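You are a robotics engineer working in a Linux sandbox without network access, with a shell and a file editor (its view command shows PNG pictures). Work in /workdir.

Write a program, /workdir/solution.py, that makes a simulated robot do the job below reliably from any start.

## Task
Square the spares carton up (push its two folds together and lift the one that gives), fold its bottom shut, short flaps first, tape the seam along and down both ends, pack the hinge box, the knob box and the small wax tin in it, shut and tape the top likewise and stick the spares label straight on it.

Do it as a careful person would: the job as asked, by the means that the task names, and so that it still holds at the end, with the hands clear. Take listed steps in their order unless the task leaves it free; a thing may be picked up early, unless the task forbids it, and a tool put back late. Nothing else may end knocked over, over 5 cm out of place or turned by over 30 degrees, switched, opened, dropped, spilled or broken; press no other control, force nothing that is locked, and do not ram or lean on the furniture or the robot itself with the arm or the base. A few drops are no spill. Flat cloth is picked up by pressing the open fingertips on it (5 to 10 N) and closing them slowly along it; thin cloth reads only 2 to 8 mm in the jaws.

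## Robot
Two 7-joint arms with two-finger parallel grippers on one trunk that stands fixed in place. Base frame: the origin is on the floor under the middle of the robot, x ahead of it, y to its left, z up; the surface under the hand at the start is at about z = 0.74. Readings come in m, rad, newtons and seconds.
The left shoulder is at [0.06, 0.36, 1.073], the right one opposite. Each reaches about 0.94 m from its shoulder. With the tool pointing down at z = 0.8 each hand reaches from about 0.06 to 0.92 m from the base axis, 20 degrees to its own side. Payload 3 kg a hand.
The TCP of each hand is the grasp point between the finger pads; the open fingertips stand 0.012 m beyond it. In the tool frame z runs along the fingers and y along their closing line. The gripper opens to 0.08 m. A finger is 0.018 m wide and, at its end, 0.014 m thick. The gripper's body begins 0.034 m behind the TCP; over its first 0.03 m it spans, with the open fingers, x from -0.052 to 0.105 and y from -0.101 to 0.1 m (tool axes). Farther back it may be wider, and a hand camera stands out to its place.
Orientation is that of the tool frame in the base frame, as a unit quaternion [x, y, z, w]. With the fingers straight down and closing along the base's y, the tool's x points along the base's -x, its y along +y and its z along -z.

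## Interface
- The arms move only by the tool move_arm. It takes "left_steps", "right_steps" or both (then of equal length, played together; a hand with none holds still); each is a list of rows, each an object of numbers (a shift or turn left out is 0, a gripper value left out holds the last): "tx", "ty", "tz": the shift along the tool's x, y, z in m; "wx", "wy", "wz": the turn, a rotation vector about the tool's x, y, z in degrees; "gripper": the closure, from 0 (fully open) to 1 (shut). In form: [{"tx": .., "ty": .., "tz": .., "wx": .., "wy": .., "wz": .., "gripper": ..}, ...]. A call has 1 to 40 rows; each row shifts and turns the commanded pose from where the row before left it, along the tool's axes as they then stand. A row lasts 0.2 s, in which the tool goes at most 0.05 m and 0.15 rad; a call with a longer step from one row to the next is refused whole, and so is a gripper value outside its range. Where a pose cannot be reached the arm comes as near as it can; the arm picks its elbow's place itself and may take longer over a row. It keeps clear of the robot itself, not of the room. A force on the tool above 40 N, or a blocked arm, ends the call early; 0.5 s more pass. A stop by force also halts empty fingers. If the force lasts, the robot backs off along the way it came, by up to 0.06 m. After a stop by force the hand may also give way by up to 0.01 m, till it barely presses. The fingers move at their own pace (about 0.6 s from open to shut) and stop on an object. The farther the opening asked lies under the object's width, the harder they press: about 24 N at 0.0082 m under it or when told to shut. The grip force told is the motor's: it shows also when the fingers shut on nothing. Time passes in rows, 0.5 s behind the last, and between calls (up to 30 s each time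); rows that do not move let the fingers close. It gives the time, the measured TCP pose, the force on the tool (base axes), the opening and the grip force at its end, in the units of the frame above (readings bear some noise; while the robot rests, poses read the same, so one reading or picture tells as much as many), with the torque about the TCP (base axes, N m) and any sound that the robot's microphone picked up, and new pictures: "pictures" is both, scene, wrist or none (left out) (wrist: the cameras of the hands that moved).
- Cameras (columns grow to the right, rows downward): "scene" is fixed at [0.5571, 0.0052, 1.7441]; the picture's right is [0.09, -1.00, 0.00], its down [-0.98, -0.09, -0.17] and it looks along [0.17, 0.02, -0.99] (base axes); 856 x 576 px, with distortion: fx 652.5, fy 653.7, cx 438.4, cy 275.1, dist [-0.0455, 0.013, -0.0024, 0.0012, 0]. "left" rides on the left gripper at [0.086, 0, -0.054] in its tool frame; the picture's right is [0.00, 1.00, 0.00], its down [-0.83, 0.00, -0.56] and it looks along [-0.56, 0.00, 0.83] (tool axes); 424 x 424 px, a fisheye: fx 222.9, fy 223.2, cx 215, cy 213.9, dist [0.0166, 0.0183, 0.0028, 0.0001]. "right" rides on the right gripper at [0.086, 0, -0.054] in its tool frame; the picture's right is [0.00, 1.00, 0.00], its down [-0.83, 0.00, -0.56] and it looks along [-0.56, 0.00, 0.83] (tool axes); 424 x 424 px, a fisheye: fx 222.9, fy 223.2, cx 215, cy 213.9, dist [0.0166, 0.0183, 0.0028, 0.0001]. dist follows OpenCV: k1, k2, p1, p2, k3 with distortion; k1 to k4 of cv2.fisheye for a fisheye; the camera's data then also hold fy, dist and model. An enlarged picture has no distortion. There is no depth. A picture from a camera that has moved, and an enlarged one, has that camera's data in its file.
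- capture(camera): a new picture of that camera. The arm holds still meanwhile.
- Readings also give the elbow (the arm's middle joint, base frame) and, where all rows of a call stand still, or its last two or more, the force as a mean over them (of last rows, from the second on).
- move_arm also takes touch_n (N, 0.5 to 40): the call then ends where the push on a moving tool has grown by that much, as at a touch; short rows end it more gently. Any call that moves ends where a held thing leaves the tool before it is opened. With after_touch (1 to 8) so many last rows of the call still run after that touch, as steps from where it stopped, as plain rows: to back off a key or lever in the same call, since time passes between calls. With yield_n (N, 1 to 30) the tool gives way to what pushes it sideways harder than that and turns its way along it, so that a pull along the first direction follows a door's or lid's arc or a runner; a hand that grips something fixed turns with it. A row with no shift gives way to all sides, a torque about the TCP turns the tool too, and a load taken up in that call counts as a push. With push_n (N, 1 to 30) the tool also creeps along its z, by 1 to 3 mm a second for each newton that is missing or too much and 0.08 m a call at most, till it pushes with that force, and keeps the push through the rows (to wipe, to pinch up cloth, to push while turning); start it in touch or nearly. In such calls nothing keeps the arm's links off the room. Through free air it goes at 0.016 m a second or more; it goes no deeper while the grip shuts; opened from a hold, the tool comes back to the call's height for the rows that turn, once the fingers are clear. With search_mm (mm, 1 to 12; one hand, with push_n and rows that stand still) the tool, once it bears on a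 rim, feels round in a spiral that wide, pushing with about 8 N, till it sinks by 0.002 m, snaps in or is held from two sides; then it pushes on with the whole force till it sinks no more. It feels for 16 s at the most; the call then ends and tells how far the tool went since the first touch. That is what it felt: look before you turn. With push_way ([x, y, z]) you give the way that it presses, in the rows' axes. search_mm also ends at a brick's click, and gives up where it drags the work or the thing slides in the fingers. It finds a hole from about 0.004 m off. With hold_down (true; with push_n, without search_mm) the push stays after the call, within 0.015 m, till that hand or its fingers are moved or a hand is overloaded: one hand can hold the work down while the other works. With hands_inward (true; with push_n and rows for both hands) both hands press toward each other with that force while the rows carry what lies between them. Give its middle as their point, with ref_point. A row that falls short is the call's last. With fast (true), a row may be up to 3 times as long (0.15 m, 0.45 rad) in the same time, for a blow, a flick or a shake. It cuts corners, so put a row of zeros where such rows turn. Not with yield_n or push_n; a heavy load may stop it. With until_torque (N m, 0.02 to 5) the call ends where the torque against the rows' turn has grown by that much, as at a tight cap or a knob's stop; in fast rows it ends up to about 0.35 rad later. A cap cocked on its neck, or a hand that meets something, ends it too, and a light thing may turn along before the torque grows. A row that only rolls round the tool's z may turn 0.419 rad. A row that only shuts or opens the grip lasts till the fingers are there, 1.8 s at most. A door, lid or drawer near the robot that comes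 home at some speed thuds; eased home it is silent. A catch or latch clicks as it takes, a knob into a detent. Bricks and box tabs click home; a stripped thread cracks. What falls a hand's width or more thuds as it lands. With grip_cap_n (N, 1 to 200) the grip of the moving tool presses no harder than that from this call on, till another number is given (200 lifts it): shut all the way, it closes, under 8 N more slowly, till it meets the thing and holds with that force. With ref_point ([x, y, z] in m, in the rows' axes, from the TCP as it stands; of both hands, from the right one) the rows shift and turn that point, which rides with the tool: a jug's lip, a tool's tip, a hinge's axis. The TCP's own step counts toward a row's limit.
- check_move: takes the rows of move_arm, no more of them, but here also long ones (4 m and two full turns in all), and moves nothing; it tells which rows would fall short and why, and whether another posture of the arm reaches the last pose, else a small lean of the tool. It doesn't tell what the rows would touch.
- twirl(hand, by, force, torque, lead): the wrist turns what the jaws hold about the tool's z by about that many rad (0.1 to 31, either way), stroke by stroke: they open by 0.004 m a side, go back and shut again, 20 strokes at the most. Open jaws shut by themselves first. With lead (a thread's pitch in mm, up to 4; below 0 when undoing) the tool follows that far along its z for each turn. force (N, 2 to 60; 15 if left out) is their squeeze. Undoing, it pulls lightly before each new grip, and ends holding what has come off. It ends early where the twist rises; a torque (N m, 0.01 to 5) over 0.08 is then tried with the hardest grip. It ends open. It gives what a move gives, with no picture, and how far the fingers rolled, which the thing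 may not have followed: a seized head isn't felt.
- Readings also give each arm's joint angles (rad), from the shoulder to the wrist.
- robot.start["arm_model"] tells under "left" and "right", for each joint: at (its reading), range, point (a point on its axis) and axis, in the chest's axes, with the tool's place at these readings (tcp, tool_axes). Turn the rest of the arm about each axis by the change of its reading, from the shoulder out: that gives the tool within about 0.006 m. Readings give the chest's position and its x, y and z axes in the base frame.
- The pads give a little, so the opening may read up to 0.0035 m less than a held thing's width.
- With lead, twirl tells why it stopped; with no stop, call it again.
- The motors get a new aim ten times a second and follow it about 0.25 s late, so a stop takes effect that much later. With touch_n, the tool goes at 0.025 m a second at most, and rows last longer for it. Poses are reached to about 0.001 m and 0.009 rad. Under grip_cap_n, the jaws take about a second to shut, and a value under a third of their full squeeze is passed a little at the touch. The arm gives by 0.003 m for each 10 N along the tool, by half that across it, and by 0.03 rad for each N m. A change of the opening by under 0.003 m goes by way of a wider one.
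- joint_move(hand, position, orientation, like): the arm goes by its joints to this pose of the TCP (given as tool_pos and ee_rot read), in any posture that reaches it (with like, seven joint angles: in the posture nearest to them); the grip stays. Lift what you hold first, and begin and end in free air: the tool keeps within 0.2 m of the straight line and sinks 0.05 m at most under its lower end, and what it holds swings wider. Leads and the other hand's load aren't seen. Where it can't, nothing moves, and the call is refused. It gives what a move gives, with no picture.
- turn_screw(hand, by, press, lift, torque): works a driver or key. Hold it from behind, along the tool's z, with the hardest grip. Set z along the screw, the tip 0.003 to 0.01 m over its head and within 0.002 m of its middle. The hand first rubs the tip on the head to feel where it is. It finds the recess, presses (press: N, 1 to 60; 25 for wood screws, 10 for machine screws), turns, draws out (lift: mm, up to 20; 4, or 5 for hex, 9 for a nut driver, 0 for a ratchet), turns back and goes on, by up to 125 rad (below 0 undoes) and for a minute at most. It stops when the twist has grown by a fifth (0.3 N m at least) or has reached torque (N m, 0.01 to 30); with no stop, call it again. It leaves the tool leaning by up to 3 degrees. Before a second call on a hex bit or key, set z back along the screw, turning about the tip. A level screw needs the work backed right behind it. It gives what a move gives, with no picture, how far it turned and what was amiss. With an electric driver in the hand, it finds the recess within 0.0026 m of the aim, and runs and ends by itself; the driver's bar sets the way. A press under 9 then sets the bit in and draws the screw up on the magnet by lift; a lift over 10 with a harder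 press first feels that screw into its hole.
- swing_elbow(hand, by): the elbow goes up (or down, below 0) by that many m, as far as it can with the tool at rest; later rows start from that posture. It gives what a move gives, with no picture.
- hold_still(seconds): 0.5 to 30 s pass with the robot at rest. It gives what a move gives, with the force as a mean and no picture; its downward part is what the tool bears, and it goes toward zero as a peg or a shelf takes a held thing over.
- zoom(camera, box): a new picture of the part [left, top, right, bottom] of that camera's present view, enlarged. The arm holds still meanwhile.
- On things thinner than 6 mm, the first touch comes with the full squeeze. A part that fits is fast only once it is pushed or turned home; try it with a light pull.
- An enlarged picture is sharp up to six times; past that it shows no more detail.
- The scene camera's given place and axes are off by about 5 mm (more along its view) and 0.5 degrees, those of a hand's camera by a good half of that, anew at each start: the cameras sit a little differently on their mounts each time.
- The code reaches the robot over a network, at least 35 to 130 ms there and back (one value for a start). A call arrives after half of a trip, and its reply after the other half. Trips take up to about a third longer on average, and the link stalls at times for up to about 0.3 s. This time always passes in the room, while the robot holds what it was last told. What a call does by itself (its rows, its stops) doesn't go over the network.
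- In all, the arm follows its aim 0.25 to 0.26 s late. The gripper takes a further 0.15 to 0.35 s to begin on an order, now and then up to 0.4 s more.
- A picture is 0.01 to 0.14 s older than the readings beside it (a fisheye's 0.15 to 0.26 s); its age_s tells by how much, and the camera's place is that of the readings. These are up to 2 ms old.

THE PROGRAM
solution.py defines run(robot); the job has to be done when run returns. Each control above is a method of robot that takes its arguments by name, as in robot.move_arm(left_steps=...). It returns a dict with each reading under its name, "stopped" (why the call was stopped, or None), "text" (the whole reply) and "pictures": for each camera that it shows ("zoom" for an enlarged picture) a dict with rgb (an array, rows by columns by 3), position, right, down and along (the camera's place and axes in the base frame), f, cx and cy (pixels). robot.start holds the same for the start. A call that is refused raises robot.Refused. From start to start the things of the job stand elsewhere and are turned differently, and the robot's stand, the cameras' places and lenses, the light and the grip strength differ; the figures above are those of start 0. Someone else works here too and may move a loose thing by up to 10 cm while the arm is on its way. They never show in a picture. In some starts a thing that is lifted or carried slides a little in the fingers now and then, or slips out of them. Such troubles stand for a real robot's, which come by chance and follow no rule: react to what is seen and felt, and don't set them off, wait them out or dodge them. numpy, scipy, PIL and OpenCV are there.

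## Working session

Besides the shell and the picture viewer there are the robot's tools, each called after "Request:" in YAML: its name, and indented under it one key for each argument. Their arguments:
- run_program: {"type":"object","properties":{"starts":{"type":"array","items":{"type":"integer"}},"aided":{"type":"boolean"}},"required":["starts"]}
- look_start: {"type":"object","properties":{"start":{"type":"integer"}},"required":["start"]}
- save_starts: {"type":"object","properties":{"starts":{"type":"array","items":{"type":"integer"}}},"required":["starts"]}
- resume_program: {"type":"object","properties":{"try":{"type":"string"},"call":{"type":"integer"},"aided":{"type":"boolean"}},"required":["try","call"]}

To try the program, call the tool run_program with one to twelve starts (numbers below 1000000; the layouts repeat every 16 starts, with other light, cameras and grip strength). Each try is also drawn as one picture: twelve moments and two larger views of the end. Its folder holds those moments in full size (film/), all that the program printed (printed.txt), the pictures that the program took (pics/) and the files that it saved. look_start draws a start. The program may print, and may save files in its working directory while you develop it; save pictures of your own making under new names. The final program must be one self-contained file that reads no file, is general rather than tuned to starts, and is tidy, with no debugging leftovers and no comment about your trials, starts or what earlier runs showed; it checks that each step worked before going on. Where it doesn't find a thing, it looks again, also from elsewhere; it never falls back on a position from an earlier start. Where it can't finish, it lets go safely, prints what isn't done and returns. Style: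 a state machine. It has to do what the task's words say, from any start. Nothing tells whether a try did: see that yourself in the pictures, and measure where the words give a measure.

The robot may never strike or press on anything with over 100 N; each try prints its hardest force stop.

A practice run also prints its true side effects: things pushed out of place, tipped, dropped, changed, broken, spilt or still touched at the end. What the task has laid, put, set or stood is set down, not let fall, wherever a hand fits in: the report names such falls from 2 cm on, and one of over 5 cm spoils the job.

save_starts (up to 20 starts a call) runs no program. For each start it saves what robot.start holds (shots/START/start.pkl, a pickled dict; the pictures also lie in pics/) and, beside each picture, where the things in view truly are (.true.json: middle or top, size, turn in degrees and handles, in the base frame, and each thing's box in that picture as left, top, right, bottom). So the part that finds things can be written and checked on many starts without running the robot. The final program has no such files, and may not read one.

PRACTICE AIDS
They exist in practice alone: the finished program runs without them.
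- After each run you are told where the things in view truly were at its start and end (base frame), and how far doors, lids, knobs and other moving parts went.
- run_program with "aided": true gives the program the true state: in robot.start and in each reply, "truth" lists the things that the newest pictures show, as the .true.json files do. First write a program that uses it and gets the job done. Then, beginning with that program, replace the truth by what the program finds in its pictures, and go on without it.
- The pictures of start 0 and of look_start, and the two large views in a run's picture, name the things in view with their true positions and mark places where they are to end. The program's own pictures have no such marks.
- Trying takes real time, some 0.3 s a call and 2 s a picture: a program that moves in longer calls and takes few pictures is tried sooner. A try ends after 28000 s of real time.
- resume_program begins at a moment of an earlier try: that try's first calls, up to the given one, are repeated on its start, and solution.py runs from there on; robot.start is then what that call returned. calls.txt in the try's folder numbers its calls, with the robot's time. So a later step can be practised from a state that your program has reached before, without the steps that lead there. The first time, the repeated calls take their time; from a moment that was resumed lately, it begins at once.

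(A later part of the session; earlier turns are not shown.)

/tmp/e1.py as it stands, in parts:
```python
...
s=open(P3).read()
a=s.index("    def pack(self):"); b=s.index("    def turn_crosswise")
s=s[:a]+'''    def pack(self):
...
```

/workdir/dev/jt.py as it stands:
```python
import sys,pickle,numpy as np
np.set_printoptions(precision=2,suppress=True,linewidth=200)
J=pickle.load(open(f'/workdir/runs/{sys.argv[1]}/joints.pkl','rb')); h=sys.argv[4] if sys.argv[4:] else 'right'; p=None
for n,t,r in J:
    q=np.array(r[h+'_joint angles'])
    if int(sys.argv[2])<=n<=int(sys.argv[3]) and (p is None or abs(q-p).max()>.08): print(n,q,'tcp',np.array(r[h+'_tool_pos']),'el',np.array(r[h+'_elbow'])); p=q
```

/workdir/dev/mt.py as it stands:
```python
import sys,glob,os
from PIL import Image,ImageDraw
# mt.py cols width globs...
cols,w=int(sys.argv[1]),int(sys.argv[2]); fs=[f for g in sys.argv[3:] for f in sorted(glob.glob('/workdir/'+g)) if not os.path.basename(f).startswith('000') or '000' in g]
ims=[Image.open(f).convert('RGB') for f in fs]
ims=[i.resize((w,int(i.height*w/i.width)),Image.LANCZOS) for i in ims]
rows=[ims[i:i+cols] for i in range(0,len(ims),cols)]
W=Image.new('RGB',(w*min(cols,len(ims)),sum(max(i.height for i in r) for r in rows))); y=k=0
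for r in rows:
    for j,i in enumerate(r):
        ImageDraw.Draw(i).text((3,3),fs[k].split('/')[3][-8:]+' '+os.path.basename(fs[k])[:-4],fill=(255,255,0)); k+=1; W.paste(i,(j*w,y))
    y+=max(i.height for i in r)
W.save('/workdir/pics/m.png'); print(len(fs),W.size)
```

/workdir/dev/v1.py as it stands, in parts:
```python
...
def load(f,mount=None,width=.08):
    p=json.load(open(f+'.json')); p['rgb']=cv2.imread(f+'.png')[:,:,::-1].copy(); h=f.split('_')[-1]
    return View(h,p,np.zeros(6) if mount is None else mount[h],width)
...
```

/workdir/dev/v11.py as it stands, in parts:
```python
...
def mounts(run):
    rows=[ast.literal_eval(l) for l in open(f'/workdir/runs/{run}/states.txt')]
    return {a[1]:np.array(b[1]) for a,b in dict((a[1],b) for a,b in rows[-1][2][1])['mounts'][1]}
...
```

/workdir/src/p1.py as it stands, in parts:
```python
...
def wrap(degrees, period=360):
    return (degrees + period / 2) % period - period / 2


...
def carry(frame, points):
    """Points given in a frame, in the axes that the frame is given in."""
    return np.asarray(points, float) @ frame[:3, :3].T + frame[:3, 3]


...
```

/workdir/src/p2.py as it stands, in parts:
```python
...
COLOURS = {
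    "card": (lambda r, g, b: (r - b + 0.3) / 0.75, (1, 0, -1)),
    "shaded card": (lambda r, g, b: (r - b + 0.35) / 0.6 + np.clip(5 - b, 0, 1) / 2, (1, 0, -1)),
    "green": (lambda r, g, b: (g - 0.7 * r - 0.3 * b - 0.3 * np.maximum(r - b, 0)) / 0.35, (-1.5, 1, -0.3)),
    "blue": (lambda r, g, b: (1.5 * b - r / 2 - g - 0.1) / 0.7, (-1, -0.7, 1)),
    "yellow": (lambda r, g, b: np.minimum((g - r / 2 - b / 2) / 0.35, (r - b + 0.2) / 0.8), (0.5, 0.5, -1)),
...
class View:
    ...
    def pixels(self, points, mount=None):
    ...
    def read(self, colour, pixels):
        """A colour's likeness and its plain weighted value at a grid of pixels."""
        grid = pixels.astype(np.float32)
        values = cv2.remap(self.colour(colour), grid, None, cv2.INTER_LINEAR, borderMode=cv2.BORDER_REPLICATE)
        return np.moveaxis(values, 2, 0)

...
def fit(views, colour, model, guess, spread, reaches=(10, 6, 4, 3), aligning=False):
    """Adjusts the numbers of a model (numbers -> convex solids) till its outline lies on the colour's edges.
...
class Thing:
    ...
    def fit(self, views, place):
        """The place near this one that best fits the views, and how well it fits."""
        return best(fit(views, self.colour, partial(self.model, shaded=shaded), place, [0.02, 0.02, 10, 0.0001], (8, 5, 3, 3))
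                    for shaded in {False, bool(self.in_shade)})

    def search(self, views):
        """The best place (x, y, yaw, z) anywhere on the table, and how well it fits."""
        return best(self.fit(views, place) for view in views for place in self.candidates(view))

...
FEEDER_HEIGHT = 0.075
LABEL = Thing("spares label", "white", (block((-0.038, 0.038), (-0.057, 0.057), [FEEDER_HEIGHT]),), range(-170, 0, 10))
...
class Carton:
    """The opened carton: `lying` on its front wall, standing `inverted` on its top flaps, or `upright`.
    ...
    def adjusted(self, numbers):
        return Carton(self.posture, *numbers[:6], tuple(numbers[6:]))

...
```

```bash
cd /workdir; for r in 050_start256 050_start270; do python3 dev/lg.py $r s; done; N=$(grep "STATE stick_label" runs/050_start256/log.txt | awk '{print $5}'); python3 dev/lg.py 050_start256 $((N-2)) $((N+16)); python3 dev/jt.py 050_start256 $((N-12)) $((N+16)) right
```

```text
survey@0 clear_space@6 clear_space@18 clear_space@30 clear_space@42 clear_space@54 place_flat@54 square_up@62 stand_up@76 fold_short_flaps@86 turn_lengthwise@91 spread_back_flap@100 fold_front_flap@105 fold_back_flap@114 hold_shut@122 fetch_gun@129 tape_far_end@140 tape_seam@145 tape_near_end@149 check_tape@155 turn_over@167 spread_back_flap@178 pack@184 make_room@196 pack@208 make_room@219 pack@223 make_room@235 turn_crosswise@239 fold_short_flaps@247 turn_lengthwise@252 fold_front_flap@260 fold_back_flap@270 hold_shut@278 fetch_gun@285 tape_far_end@296 tape_seam@301 tape_near_end@305 check_tape@309 fetch_label@321 stick_label@333 press_label@344 
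   SETBACK press_label: Setback('the right hand fell short of its aim')
take_stock@347 press_label@352 
survey@0 clear_space@6 
   SETBACK clear_space: Setback('the fingers missed the knob box')
take_stock@15 clear_space@25 clear_space@37 place_flat@37 square_up@46 stand_up@59 fold_short_flaps@69 turn_lengthwise@75 spread_back_flap@84 fold_front_flap@89 fold_back_flap@99 hold_shut@107 fetch_gun@114 tape_far_end@125 tape_seam@130 tape_near_end@134 check_tape@139 turn_over@151 spread_back_flap@162 pack@168 make_room@180 pack@192 make_room@203 pack@207 make_room@219 turn_crosswise@223 fold_short_flaps@232 turn_lengthwise@238 fold_front_flap@247 fold_back_flap@257 hold_shut@265 fetch_gun@272 tape_far_end@283 tape_seam@288 tape_near_end@292 check_tape@297 fetch_label@309 stick_label@321 press_label@332 
   SETBACK press_label: Setback('the right hand fell short of its aim')
take_stock@335 press_label@341 
   SETBACK press_label: Setback('the label is not seen to sit straight')
take_stock@362 press_label@366 
   SETBACK press_label: Setback('the label is not seen to sit straight')
take_stock@387 press_label@391 
   SETBACK press_label: Setback('the label is not seen to sit straight')
take_stock@412 press_label@416 
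   SETBACK press_label: Setback('the label is not seen to sit straight')

331 t817 fetch_label:1477<logged:1670 R[.762 -.302 .886] f[-.6 .5 .7] w.5
332 t819 views<fetch_label:1478<logged:1670 R[.733 -.306 .984] f[.7 .6 .3] w.5
STATE stick_label after call 333 t820 upright
334 t822 stick_label:1488<logged:1670 R[.733 -.305 .984] f[.3 -.8 -.3] w.5
335 t826 stick_label:1490<logged:1670 R[.627 .004 .954] f[-1. -.4 -.2] w.5
336 t830 stick_label:1491<logged:1670 R[.599 .003 .873] f[1.1 -.7 1.2] w.5
337 t835 stick_label:1493<logged:1670 L[.693 .128 .887] f[0. -.3 -.4] w79.7
338 t838 stick_label:1494<logged:1670 L[.675 .061 .86] f[-.5 .6 -.3] w79.7
339 t841 push:259<stick_label:1495<logged:1670 L[.675 .061 .858] f[-1.9 .4 9.9] w80.1
340 t842 stick_label:1497<logged:1670 R[.598 .004 .875] f[0. .1 -.4] w12.5 [right hand out of reach, approached as far as the arm can: row 1 (row 1: the arm would meet the oth]
341 t844 stick_label:1497<logged:1670 R[.598 .004 .875] f[0. .6 .6] w24.6 [right hand out of reach, approached as far as the arm can: row 1 (row 1: the arm would meet the oth]
342 t846 stick_label:1498<logged:1670 R[.577 .002 .878] f[-.8 -.1 .3] w24.6
343 t848 stick_label:1499<logged:1670 R[.547 .003 .877] f[.9 -.3 0.] w24.6
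344 t850 stick_label:1500<logged:1670 R[.527 .002 .922] f[.5 -.6 -.1] w24.6
STATE press_label after call 344 t850 upright
345 t850 stand_by:1014<press_label:1511<logged:1670 R[.528 0. .931] f[-.1 -.8 .3] w24.6 [right hand out of reach, approached as far as the arm can: row 1 (row 1: the arm would meet the oth]
SETBACK press_label: Setback('the right hand fell short of its aim')
346 t851 let_go:748 R[.527 0. .931] f[-.2 -.6 .5] w24.6 [right hand out of reach, approached as far as the arm can: row 1 (row 1: the arm would meet the oth]
347 t854 let_go:748 L[.677 .06 1.069] f[.5 -.4 .5] w79.8
STATE take_stock after call 347 t854 upright
348 t861 views<table_views<find:796 L[.608 .261 1.127] f[-.1 -.4 .1] w79.8 R[.608 -.26 1.125] f[-.1 0. 0.] w24.6
fit red [.637 -.331 95.037 .74] score .87 from [.639 -.331 93.862]

321 [ 0.36 -0.17  0.06  2.26  0.44  0.71 -0.92] tcp [ 0.56 -0.11  1.12] el [ 0.08 -0.34  1.4 ]
323 [ 0.14  0.37 -0.04  2.1   0.28  0.15 -1.89] tcp [ 0.73 -0.31  0.95] el [ 0.25 -0.34  1.34]
325 [ 0.06  0.73  0.06  1.89  0.26  0.01 -1.91] tcp [ 0.77 -0.3   0.82] el [ 0.33 -0.34  1.25]
326 [ 0.11  0.75  0.    1.75  0.28  0.12 -1.9 ] tcp [ 0.81 -0.29  0.85] el [ 0.34 -0.33  1.25]
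330 [ 0.08  0.72  0.04  1.85  0.28  0.04 -1.93] tcp [ 0.78 -0.3   0.84] el [ 0.33 -0.33  1.26]
331 [ 0.08  0.58  0.03  1.96  0.27  0.08 -1.91] tcp [ 0.76 -0.3   0.89] el [ 0.3  -0.34  1.29]
332 [ 0.15  0.32 -0.06  2.08  0.26  0.23 -1.87] tcp [ 0.73 -0.31  0.98] el [ 0.23 -0.34  1.35]
334 [ 0.25  0.43 -0.19  1.74  0.09  0.9  -1.54] tcp [ 0.73 -0.31  0.98] el [ 0.26 -0.32  1.32]
335 [ 1.11  0.44 -0.6   2.03 -1.16  0.22  0.16] tcp [0.63 0.   0.95] el [ 0.19 -0.21  1.33]
336 [ 1.23  0.62 -0.72  2.01 -1.47  0.11  0.61] tcp [0.6  0.   0.87] el [ 0.19 -0.15  1.29]
343 [ 1.36  0.52 -0.76  2.15 -1.55  0.17  0.7 ] tcp [0.55 0.   0.88] el [ 0.16 -0.17  1.32]
344 [ 1.4   0.34 -0.76  2.25 -1.45  0.27  0.53] tcp [0.53 0.   0.92] el [ 0.14 -0.21  1.35]
348 [ 1.26 -0.22 -1.01  2.11 -0.29  0.96  0.39] tcp [ 0.61 -0.26  1.13] el [ 0.12 -0.41  1.39]
```

```bash
cd /workdir; cat > dev/sl.py <<'E'
# sl.py GLOB : both arms' postures while the label is stuck on
import sys,glob,re,pickle,numpy as np
np.set_printoptions(precision=2,suppress=True,linewidth=200)
for d in sorted(glob.glob(f'/workdir/runs/{sys.argv[1]}')):
    try: L=open(d+'/log.txt').read()
    except: continue
    m=re.search(r'STATE press_label after call (\d+)',L); s=re.search(r'STATE stick_label after call (\d+)',L)
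    if not m or not s: continue
    J={n:r for n,t,r in pickle.load(open(d+'/joints.pkl','rb'))}; n=int(m[1]); a=int(s[1])
    seg=L[s.start():]
    print(d[-12:],'R',np.array(J[n-3]['right_joint angles']),'el',np.array(J[n-3]['right_elbow']),'Lel',np.array(J[n-3]['left_elbow']),'Lj',np.array(J[n-3]['left_joint angles'])[[0,2,4,5,6]],'y%.2f'%J[n-3]['right_tool_pos'][1],'meet',seg.count('would meet'),'short',seg.count('fell short'))
E
python3 dev/sl.py '0[45]*'; cat dev/k9.py | head -40
```

```text
045_start228 R [ 0.87  0.46 -0.39  2.07 -1.76  0.23  0.69] el [ 0.22 -0.22  1.32] Lel [0.08 0.36 1.4 ] Lj [ 0.1  -0.09 -0.02  1.12 -0.85] y-0.04 meet 0 short 0
045_start243 R [ 1.51  0.81 -1.12  2.31 -0.64 -0.31 -0.1 ] el [ 0.15 -0.11  1.27] Lel [0.08 0.35 1.4 ] Lj [-0.04  0.19  0.04  1.13 -0.74] y-0.09 meet 0 short 0
045_start249 R [ 0.77  0.45 -0.27  2.08 -1.77  0.27  0.67] el [ 0.22 -0.23  1.32] Lel [0.08 0.37 1.4 ] Lj [ 0.09 -0.12 -0.02  1.12 -0.89] y-0.04 meet 0 short 0
045_start252 R [ 0.8   0.46 -0.3   2.06 -1.77  0.25  0.66] el [ 0.23 -0.23  1.32] Lel [0.08 0.37 1.4 ] Lj [ 0.06 -0.1  -0.02  1.12 -0.9 ] y-0.04 meet 0 short 0
045_start254 R [ 0.85  0.49 -0.3   2.02 -1.64  0.28  0.58] el [ 0.22 -0.21  1.31] Lel [0.08 0.37 1.4 ] Lj [-0.02 -0.09 -0.02  1.13 -0.97] y-0.01 meet 0 short 0
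047_start258 R [ 0.85  0.52 -0.2   1.98 -1.38  0.49  0.53] el [ 0.22 -0.2   1.31] Lel [0.33 0.28 1.23] Lj [ 0.23  0.28 -0.18  1.07 -2.79] y0.02 meet 4 short 1
047_start262 R [ 1.48  0.75 -0.88  2.29  0.11 -0.24 -0.8 ] el [ 0.15 -0.11  1.27] Lel [0.33 0.28 1.23] Lj [ 0.15  0.43 -0.29  1.06 -2.48] y-0.04 meet 4 short 1
047_start263 R [ 1.53  0.79 -0.87  2.26  0.26 -0.2  -0.86] el [ 0.13 -0.1   1.26] Lel [0.34 0.29 1.23] Lj [ 0.11  0.47 -0.32  1.05 -2.5 ] y-0.02 meet 4 short 1
047_start264 R [ 1.54  0.85 -1.15  2.35 -0.62 -0.37 -0.09] el [ 0.14 -0.1   1.25] Lel [0.34 0.24 1.2 ] Lj [ 0.3   0.37 -0.24  1.12 -2.47] y-0.09 meet 4 short 1
047_start266 R [ 1.35  0.66 -0.73  2.37  0.42 -0.34 -1.16] el [ 0.17 -0.14  1.29] Lel [0.33 0.24 1.2 ] Lj [ 0.33  0.34 -0.21  1.13 -2.48] y-0.09 meet 4 short 1
050_start256 R [ 1.23  0.61 -0.71  2.02 -1.45  0.11  0.59] el [ 0.19 -0.16  1.3 ] Lel [0.34 0.32 1.24] Lj [ 0.    0.56 -0.4   1.04 -2.49] y0.00 meet 4 short 1
050_start258 R [ 0.87  0.52 -0.27  1.98 -1.58  0.32  0.57] el [ 0.22 -0.2   1.31] Lel [0.3  0.25 1.26] Lj [ 0.46 -0.06  0.12  0.99 -2.79] y0.02 meet 4 short 1
050_start261 R [ 0.62  0.45 -0.09  2.08 -1.8   0.35  0.66] el [ 0.23 -0.24  1.32] Lel [0.3  0.2  1.23] Lj [ 0.63 -0.2   0.24  1.07 -2.78] y-0.04 meet 4 short 1
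050_start263 R [ 1.2   0.59 -0.72  2.04 -1.63  0.09  0.72] el [ 0.19 -0.17  1.3 ] Lel [0.3  0.22 1.24] Lj [ 0.56 -0.12  0.17  1.04 -2.76] y-0.02 meet 5 short 1
050_start264 R [ 0.68  0.4  -0.24  2.14 -1.98  0.27  0.81] el [ 0.23 -0.25  1.33] Lel [0.33 0.24 1.21] Lj [ 0.3   0.35 -0.23  1.12 -2.47] y-0.09 meet 4 short 1
050_start267 R [ 0.74  0.41 -0.31  2.14 -1.98  0.24  0.83] el [ 0.23 -0.25  1.33] Lel [0.34 0.25 1.2 ] Lj [ 0.29  0.39 -0.26  1.14 -2.47] y-0.09 meet 4 short 1
050_start270 R [ 0.74  0.48 -0.16  2.03 -1.69  0.35  0.61] el [ 0.23 -0.22  1.31] Lel [0.3  0.22 1.25] Lj [ 0.58 -0.17  0.21  1.01 -2.8 ] y0.00 meet 4 short 1
from k6 import *
import pickle,ast
for run in ('047_start258','047_start262','047_start263','047_start264','047_start266','045_start243','045_start249','045_start254'):
    d='/workdir/runs/'+run; J={n:r for n,t,r in pickle.load(open(d+'/joints.pkl','rb'))}
    r=[r for r in map(ast.literal_eval,open(d+'/states.txt')) if r[1]=='stick_label']
    if not r: continue
    r=r[0]; D=dict((a[1],b) for a,b in r[2][1]); c=D['carton']; c=Carton(c[1],0,0,0).adjusted(c[2])
    q0=np.array(J[r[0]]['right_joint angles']); frame=c.frame@pose([-.007,-.04,c.top])
    print(run,q0,'carton y %.2f'%c.y)
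    tail=[pinching(frame,x,h,45) for x,h in ((-.002,.1),(-.032,.02),(-.09,.016),(-.11,.06))]
    for nm,mid in (('p85',[pinching(frame,-.002,.16,85)]),('v',[pose(KR.fk(q0)[0][:3,3],pinching(frame,0,0,85)[:3,:3]),pinching(frame,-.002,.16,80),pinching(frame,-.002,.14,45)]),('v2',[pinching(shifted(frame,[0.06,-.2,0]),-.002,.16,89),pinching(frame,-.002,.16,70),pinching(frame,-.002,.14,45)])):
        q,ey,j6=follow(KR,q0,mid+tail); el=KR.fk(q)[1][3]
        q2,_,_=follow(KR,q,[pose([0.55,max(c.y,-.05)-.33,1.1],down(50))])
        print('  ',nm,q,'el',el,'minj6 %.2f'%j6,'->',q2)
```

```bash
cd /workdir; ls runs/050_start256 | head -20; ls runs/050_start256/film; sed -n 336,349p runs/050_start256/calls.txt | cut -c1-400; diff <(sed -n '/def stick_label/,/def take_stock/p' dev/src_ctx9/p3.py) <(sed -n '/def stick_label/,/def take_stock/p' src/p3.py)
```

```text
calls.txt
film
film.png
joints.pkl
log.txt
pics
printed.txt
solution.py
states.txt
truth.pkl
00_0s.png
01_41s.png
02_67s.png
03_105s.png
04_153s.png
05_194s.png
06_276s.png
07_355s.png
08_502s.png
09_711s.png
10_795s.png
11_912s.png
336 830.1 s move_arm
337 835.3 s move_arm
338 838.2 s move_arm
339 841.1 s move_arm
340 842.4 s move_arm
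341 843.7 s move_arm
342 845.7 s move_arm
343 847.7 s move_arm
344 849.5 s move_arm
345 850.4 s move_arm
346 851.2 s move_arm
347 854.4 s move_arm
348 861.2 s move_arm
349 862.3 s move_arm
2c2
<         """Lays the label along the front flap, its far end first, and presses it on from there."""
---
>         """Lays the label along the front flap; the left hand pins its far end while the right one peels off it."""
5c5,8
<         arms.move(right=[pinching(frame, -0.002, height, 45) for height in (0.16, 0.1)], step=0.03)
---
>         pin = frame @ touching([0.046, 0.01, 0], rot(Y, 8) @ down(180), FINGER_HALF_WIDTH, (OPEN + FINGER_THICKNESS) / 2)
>         arms.move(right=pose(arms.at("right")[:3, 3], pinching(frame, 0, 0, 85)[:3, :3]))
>         arms.lift_elbow("right")
>         arms.move(right=[pinching(frame, -0.002, *spot) for spot in ((0.16, 80), (0.14, 45), (0.1, 45))], step=0.03)
7a11,13
>         arms.move(left=[shifted(pin, [0.01, 0.2, 0.1]), shifted(pin, [0.015, 0.07, 0.03])], width=OPEN)
>         arms.move(left=[shifted(pin, [0.005, 0, 0.02]), pin], step=0.01)
>         arms.push("left", -Z, 10)
9c15
<             arms.move(right=pinching(frame, -0.032, 0.02, 45, width), width=width)
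---
>             arms.move(right=pinching(frame, -0.032 - width / 4, 0.02, 45, width), width=width)
15a22
>         """Presses the label on from end to end and looks whether it sits straight."""
20c27
<             return frame @ touching([x, 0, height], down(0))
---
>             return frame @ touching([x, 0, height], down(180))
22c29,31
<         arms.move(right=[dab(-0.03, 0.08), dab(0.048, 0.03)], width=0.03)
---
>         self.stand_by("right")
>         arms.move(left=[raised(arms.at("left"), 0.02), dab(0.048, 0.03)], step=0.02)
>         arms.grip("left", 0.03)
24,25c33,34
<             arms.move(right=[dab(x, 0.012), dab(x, -0.004)], step=0.006)
<             arms.move(right=dab(x, 0.012), step=0.01)
---
>             arms.move(left=[dab(x, 0.012), dab(x, -0.004)], step=0.006)
>             arms.move(left=dab(x, 0.012), step=0.01)
```

View /workdir/runs/050_start270/film.png

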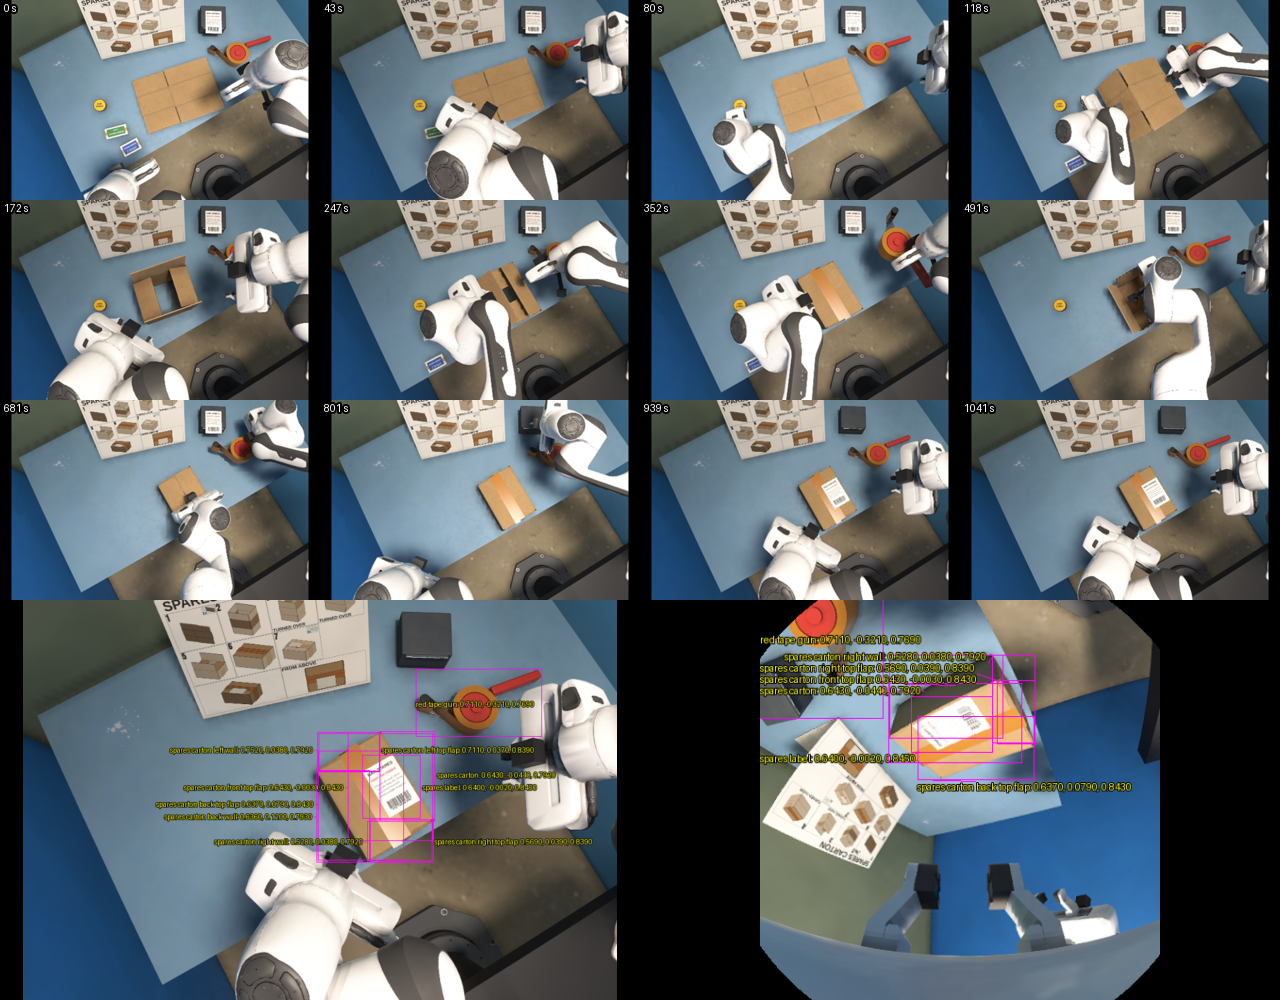

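```bash
cd /workdir; for r in runs/050_*; do echo $r; awk '/STATE press_label/{p=1} p&&/fit white|SETBACK/' $r/log.txt | cut -c1-130 | head -4; done; python3 dev/lb.py '050*'; ls runs/050_start270/pics | tail -4; python3 dev/mt.py 2 636 $(ls runs/050_start270/pics/*.png | tail -2)
```

```text
runs/050_start256
SETBACK press_label: Setback('the right hand fell short of its aim')
    fit white [  0.64    0.002 -90.825   0.77 ] score 0.83 from [  0.644   0.002 -90.246]
runs/050_start258
SETBACK press_label: Setback('the right hand fell short of its aim')
    fit white [  0.645   0.026 -89.794   0.77 ] score 0.83 from [  0.641   0.025 -89.576]
runs/050_start261
SETBACK press_label: Setback('the right hand fell short of its aim')
    fit white [  0.644  -0.036 -90.863   0.77 ] score 0.82 from [  0.646  -0.037 -90.147]
runs/050_start263
SETBACK press_label: Setback('the right hand fell short of its aim')
    fit white [  0.649  -0.024 -89.715   0.77 ] score 0.52 from [  0.644  -0.021 -89.49 ]
runs/050_start264
SETBACK press_label: Setback('the right hand fell short of its aim')
    fit white [  0.637  -0.09  -90.09    0.77 ] score 0.92 from [  0.642  -0.086 -89.606]
runs/050_start267
SETBACK press_label: Setback('the right hand fell short of its aim')
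    fit white [  0.636  -0.095 -90.131   0.77 ] score 0.51 from [  0.644  -0.091 -89.911]
runs/050_start270
SETBACK press_label: Setback('the right hand fell short of its aim')
SETBACK press_label: Setback('the label is not seen to sit straight')
SETBACK press_label: Setback('the label is not seen to sit straight')
SETBACK press_label: Setback('the label is not seen to sit straight')
050_start256 vis err [-0.2 -1. ] -0.0  inhand[-1.2  5.4 48.7] t67  end[ -6.3 -39.1 105. ] y1 z[0.845, 0.845]
050_start258 vis err [0. 0.] 0.0  inhand[ 0.2  5.3 58.6] t67  end[  1. -40. 105.] y0 z[0.845, 0.845]
050_start261 vis err [0.9 0.4] 0.1  inhand[ 0.5  5.5 56.4] t67  end[ -6. -41. 105.] y0 z[0.845, 0.845]
050_start263 vis err [0.5 0.9] 0.1  inhand[ 0.9  5.4 58.6] t66  end[  1. -41. 105.] y0 z[0.845, 0.845]
050_start264 vis err [1.8 3.1] -0.1  inhand[ 4.3  5.7 48.4] t67  end[ -9. -45. 105.] y0 z[0.845, 0.845]
050_start267 vis err [1. 0.] -0.6  inhand[ 0.2  5.7 46.4] t67  end[-11. -40. 105.] y0 z[0.845, 0.845]
050_start270 vis err [0.9 0.5] -0.0  inhand[ 0.8  5.8 55.2] t67  end[ -3. -40. 105.] y0 z[0.845, 0.845]
490_left.json
490_left.png
490_right.json
490_right.png
2 (1272, 636)
```

View /workdir/pics/m.png

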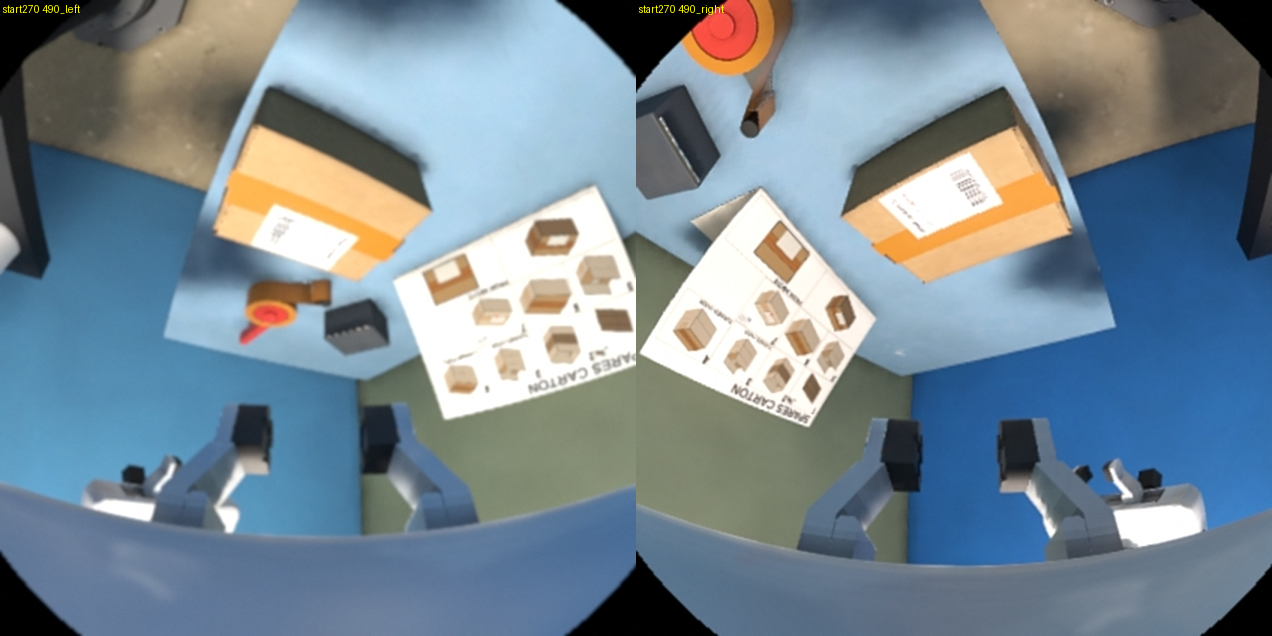

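```bash
cd /workdir/dev; cat v1.py | head -30; cat > v14.py <<'E'
from v11 import *
import pickle
C={'white':COLOURS['white'],
 'a':(lambda r,g,b: np.minimum((b-r+0.5)/0.4,(r-np.log(70))/0.9),(0,0,1)),
 'b':(lambda r,g,b: np.minimum((b-r+0.45)/0.35,(r-np.log(70))/0.6),(0,0,1)),
 'c':(lambda r,g,b: (b-np.log(90))/0.8,(0,0,1)),
 'd':(lambda r,g,b: (np.minimum(r,b)-np.log(90))/0.8,(0,0,1)),
 }
COLOURS.update(C)
for d in sorted(glob.glob('/workdir/runs/04[57]*')+glob.glob('/workdir/runs/05*')):
    if 'press_label' not in open(d+'/log.txt').read(): continue
    run=d.split('/')[-1]; M=mounts(run); fs=sorted(glob.glob(d+'/pics/*.png'))[-2:]
    V=[load(f[:-4],M,.03) for f in fs]
    rows=[ast.literal_eval(l) for l in open(d+'/states.txt')]; c=dict((a[1],b) for a,b in rows[-1][2][1])['carton']; c=Carton(c[1],0,0,0).adjusted(c[2])
    c,_=c.fit(V); mid=carry(c.frame,[0,-.04,c.top]); o=run
    for k in C:
        p,s=replace(LABEL,colour=k).fit(V,[*mid[:2],c.yaw-90,mid[2]-FEEDER_HEIGHT]); o+=f' | {k} {s:.2f} {wrap(p[2]-c.yaw+90):.1f}'
    px=V[1].pixels(np.array([mid+[0.01,0,0],mid+[0,.09,0]])).astype(int)
    print(o,[V[1].rgb[y,x].astype(int).tolist() for x,y in px])
E
python3 v14.py
```

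```text
import sys,json,glob,time
exec(open('/workdir/src/p1.py').read()+open('/workdir/src/p2.py').read())
np.set_printoptions(precision=1,suppress=True,linewidth=170)
def load(f,mount=None,width=.08):
    p=json.load(open(f+'.json')); p['rgb']=cv2.imread(f+'.png')[:,:,::-1].copy(); h=f.split('_')[-1]
    return View(h,p,np.zeros(6) if mount is None else mount[h],width)
def err(p,t,per=360): return np.r_[(p[:2]-t[:2])*1000,wrap(p[2]-t[2],per)]
def draw(v,colour,solids,reach=3,s=2,crop=None):
    im=cv2.resize(v.picture['rgb'],None,fx=s,fy=s,interpolation=cv2.INTER_CUBIC); f,g,sh=v.outline(solids); c=np.concatenate(solids)
    px=v.pixels(c[f]+sh*(c[g]-c[f]))
    for p in px: cv2.circle(im,tuple(np.int32((p+.5)*s)),1,(255,0,255),-1)
    for p in v.match(colour,solids,reach).edges: cv2.circle(im,tuple(np.int32((p+.5)*s)),1,(0,255,0),-1)
    if crop:
        m=np.int32(np.clip((px.min(0)+px.max(0))/2*s-crop/2,0,424*s-crop)); im=im[m[1]:m[1]+crop,m[0]:m[0]+crop]
    return im
def save(ims,cols):
    ims=ims+[0*ims[0]]*(-len(ims)%cols)
    cv2.imwrite('/workdir/pics/m.png',np.vstack([np.hstack(ims[i:i+cols]) for i in range(0,len(ims),cols)])[:,:,::-1])
if __name__=='__main__':
  for d in sorted(glob.glob('/workdir/runs/028*')):
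    T=json.load(open(d+'/truth.json')); M={h:np.zeros(6) for h in SIDE}
    V={k:[load(f'{d}/pics/{k:03d}_{h}',M) for h in SIDE] for k in (2,5,8,10,13)}
    i=T['spares carton inside']; c=np.array(i['top'])+rot(Z,i['yaw']+90)@[.045,-.08,0]; ft=np.array([c[0],c[1],i['yaw']+90])
    t0=time.time(); p,s=FLAT.search(V[2]); print(d[-8:],'flat',err(p,ft),'%.2f %.1fs'%(s,time.time()-t0),end=' ')
    n,s=fit(V[2]+V[5]+V[8],'card',FLAT.model,[*p,*[0]*12],[.02,.02,5]+([.002]*3+[.004]*3)*2,(6,4,3,3),True)
    print('cal',err(n,ft),'%.2f'%s,n[3:]*1000)
    for h,m in zip(SIDE,n[3:].reshape(2,6)): M[h][:]=m
    for th,nm,per,more in ((HINGES,'hinge box',180,[(13,0)]),(KNOBS,'knob box',180,[(10,0)]),(TIN,'small wax tin',1e-9,[]),(GUN,'red tape gun',360,[(10,1)]),(LABEL,'spares label',360,[(13,1)])):
        t=np.array([*T[nm]['centre'][:2],T[nm]['yaw']]); t0=time.time(); p,s=th.search(V[2]); o=f'   {nm[:5]} {err(p,t,per)} {s:.2f} {time.time()-t0:.1f}s'
        for k,j in more: q,s=th.fit([V[k][j]],p); o+=f' near {err(q,t,per)} {s:.2f}'
045_start228 | white 0.26 -3.0 | a 0.13 2.7 | b 0.13 2.6 | c 0.24 -3.5 | d 0.24 -3.5 [[59, 79, 98], [87, 118, 145]]
045_start243 | white 0.84 0.5 | a 0.98 0.3 | b 0.90 0.3 | c 1.00 0.3 | d 1.00 0.3 [[244, 246, 245], [198, 163, 114]]
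045_start249 | white 0.88 0.2 | a 1.00 0.2 | b 0.92 0.3 | c 1.00 0.2 | d 1.00 0.2 [[253, 252, 243], [223, 172, 118]]
045_start252 | white 0.44 0.3 | a 0.85 -0.0 | b 0.83 -0.2 | c 0.85 -0.0 | d 0.85 -0.0 [[245, 241, 235], [203, 160, 107]]
045_start254 | white 0.45 0.8 | a 0.93 0.9 | b 0.72 0.9 | c 0.94 0.8 | d 0.94 0.8 [[255, 255, 254], [235, 199, 142]]
047_start258 | white 0.68 1.0 | a 1.00 0.8 | b 0.94 0.8 | c 1.00 0.8 | d 1.00 0.8 [[255, 254, 254], [235, 191, 136]]
047_start262 | white 0.83 -0.3 | a 0.99 -0.2 | b 0.90 -0.1 | c 0.99 -0.2 | d 0.99 -0.2 [[248, 247, 244], [195, 156, 106]]
047_start263 | white 0.58 -0.5 | a 0.98 -0.0 | b 0.89 0.2 | c 0.95 0.0 | d 0.98 -0.1 [[237, 230, 239], [226, 182, 135]]
047_start264 | white 0.69 -0.2 | a 0.98 -0.2 | b 0.91 -0.1 | c 0.99 -0.2 | d 0.99 -0.2 [[255, 255, 255], [242, 193, 133]]
047_start266 | white 0.97 -0.5 | a 0.99 -0.4 | b 0.94 -0.4 | c 1.00 -0.5 | d 1.00 -0.5 [[243, 243, 240], [187, 153, 106]]
050_start256 | white 0.83 -0.6 | a 1.00 -0.4 | b 0.92 -0.2 | c 1.00 -0.4 | d 1.00 -0.4 [[234, 228, 215], [195, 152, 103]]
050_start258 | white 0.83 -0.2 | a 0.98 -0.1 | b 0.88 0.1 | c 0.99 -0.1 | d 0.99 -0.1 [[246, 245, 243], [208, 168, 118]]
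050_start261 | white 0.82 -0.7 | a 0.85 -0.2 | b 0.77 -0.4 | c 0.85 -0.2 | d 0.85 -0.2 [[252, 252, 249], [197, 158, 110]]
050_start263 | white 0.52 -0.2 | a 0.95 -0.1 | b 0.88 0.1 | c 0.94 -0.1 | d 0.96 -0.1 [[247, 240, 249], [236, 191, 142]]
050_start264 | white 0.92 -0.5 | a 0.93 -0.5 | b 0.88 -0.5 | c 0.93 -0.5 | d 0.93 -0.5 [[255, 255, 253], [229, 184, 127]]
050_start267 | white 0.51 -0.2 | a 0.91 0.7 | b 0.72 -0.2 | c 0.98 0.4 | d 0.98 0.4 [[234, 242, 245], [208, 170, 122]]
050_start270 | white 0.32 -0.3 | a 0.94 0.1 | b 0.86 0.0 | c 0.97 0.1 | d 0.97 -0.1 [[255, 254, 254], [240, 190, 133]]
```

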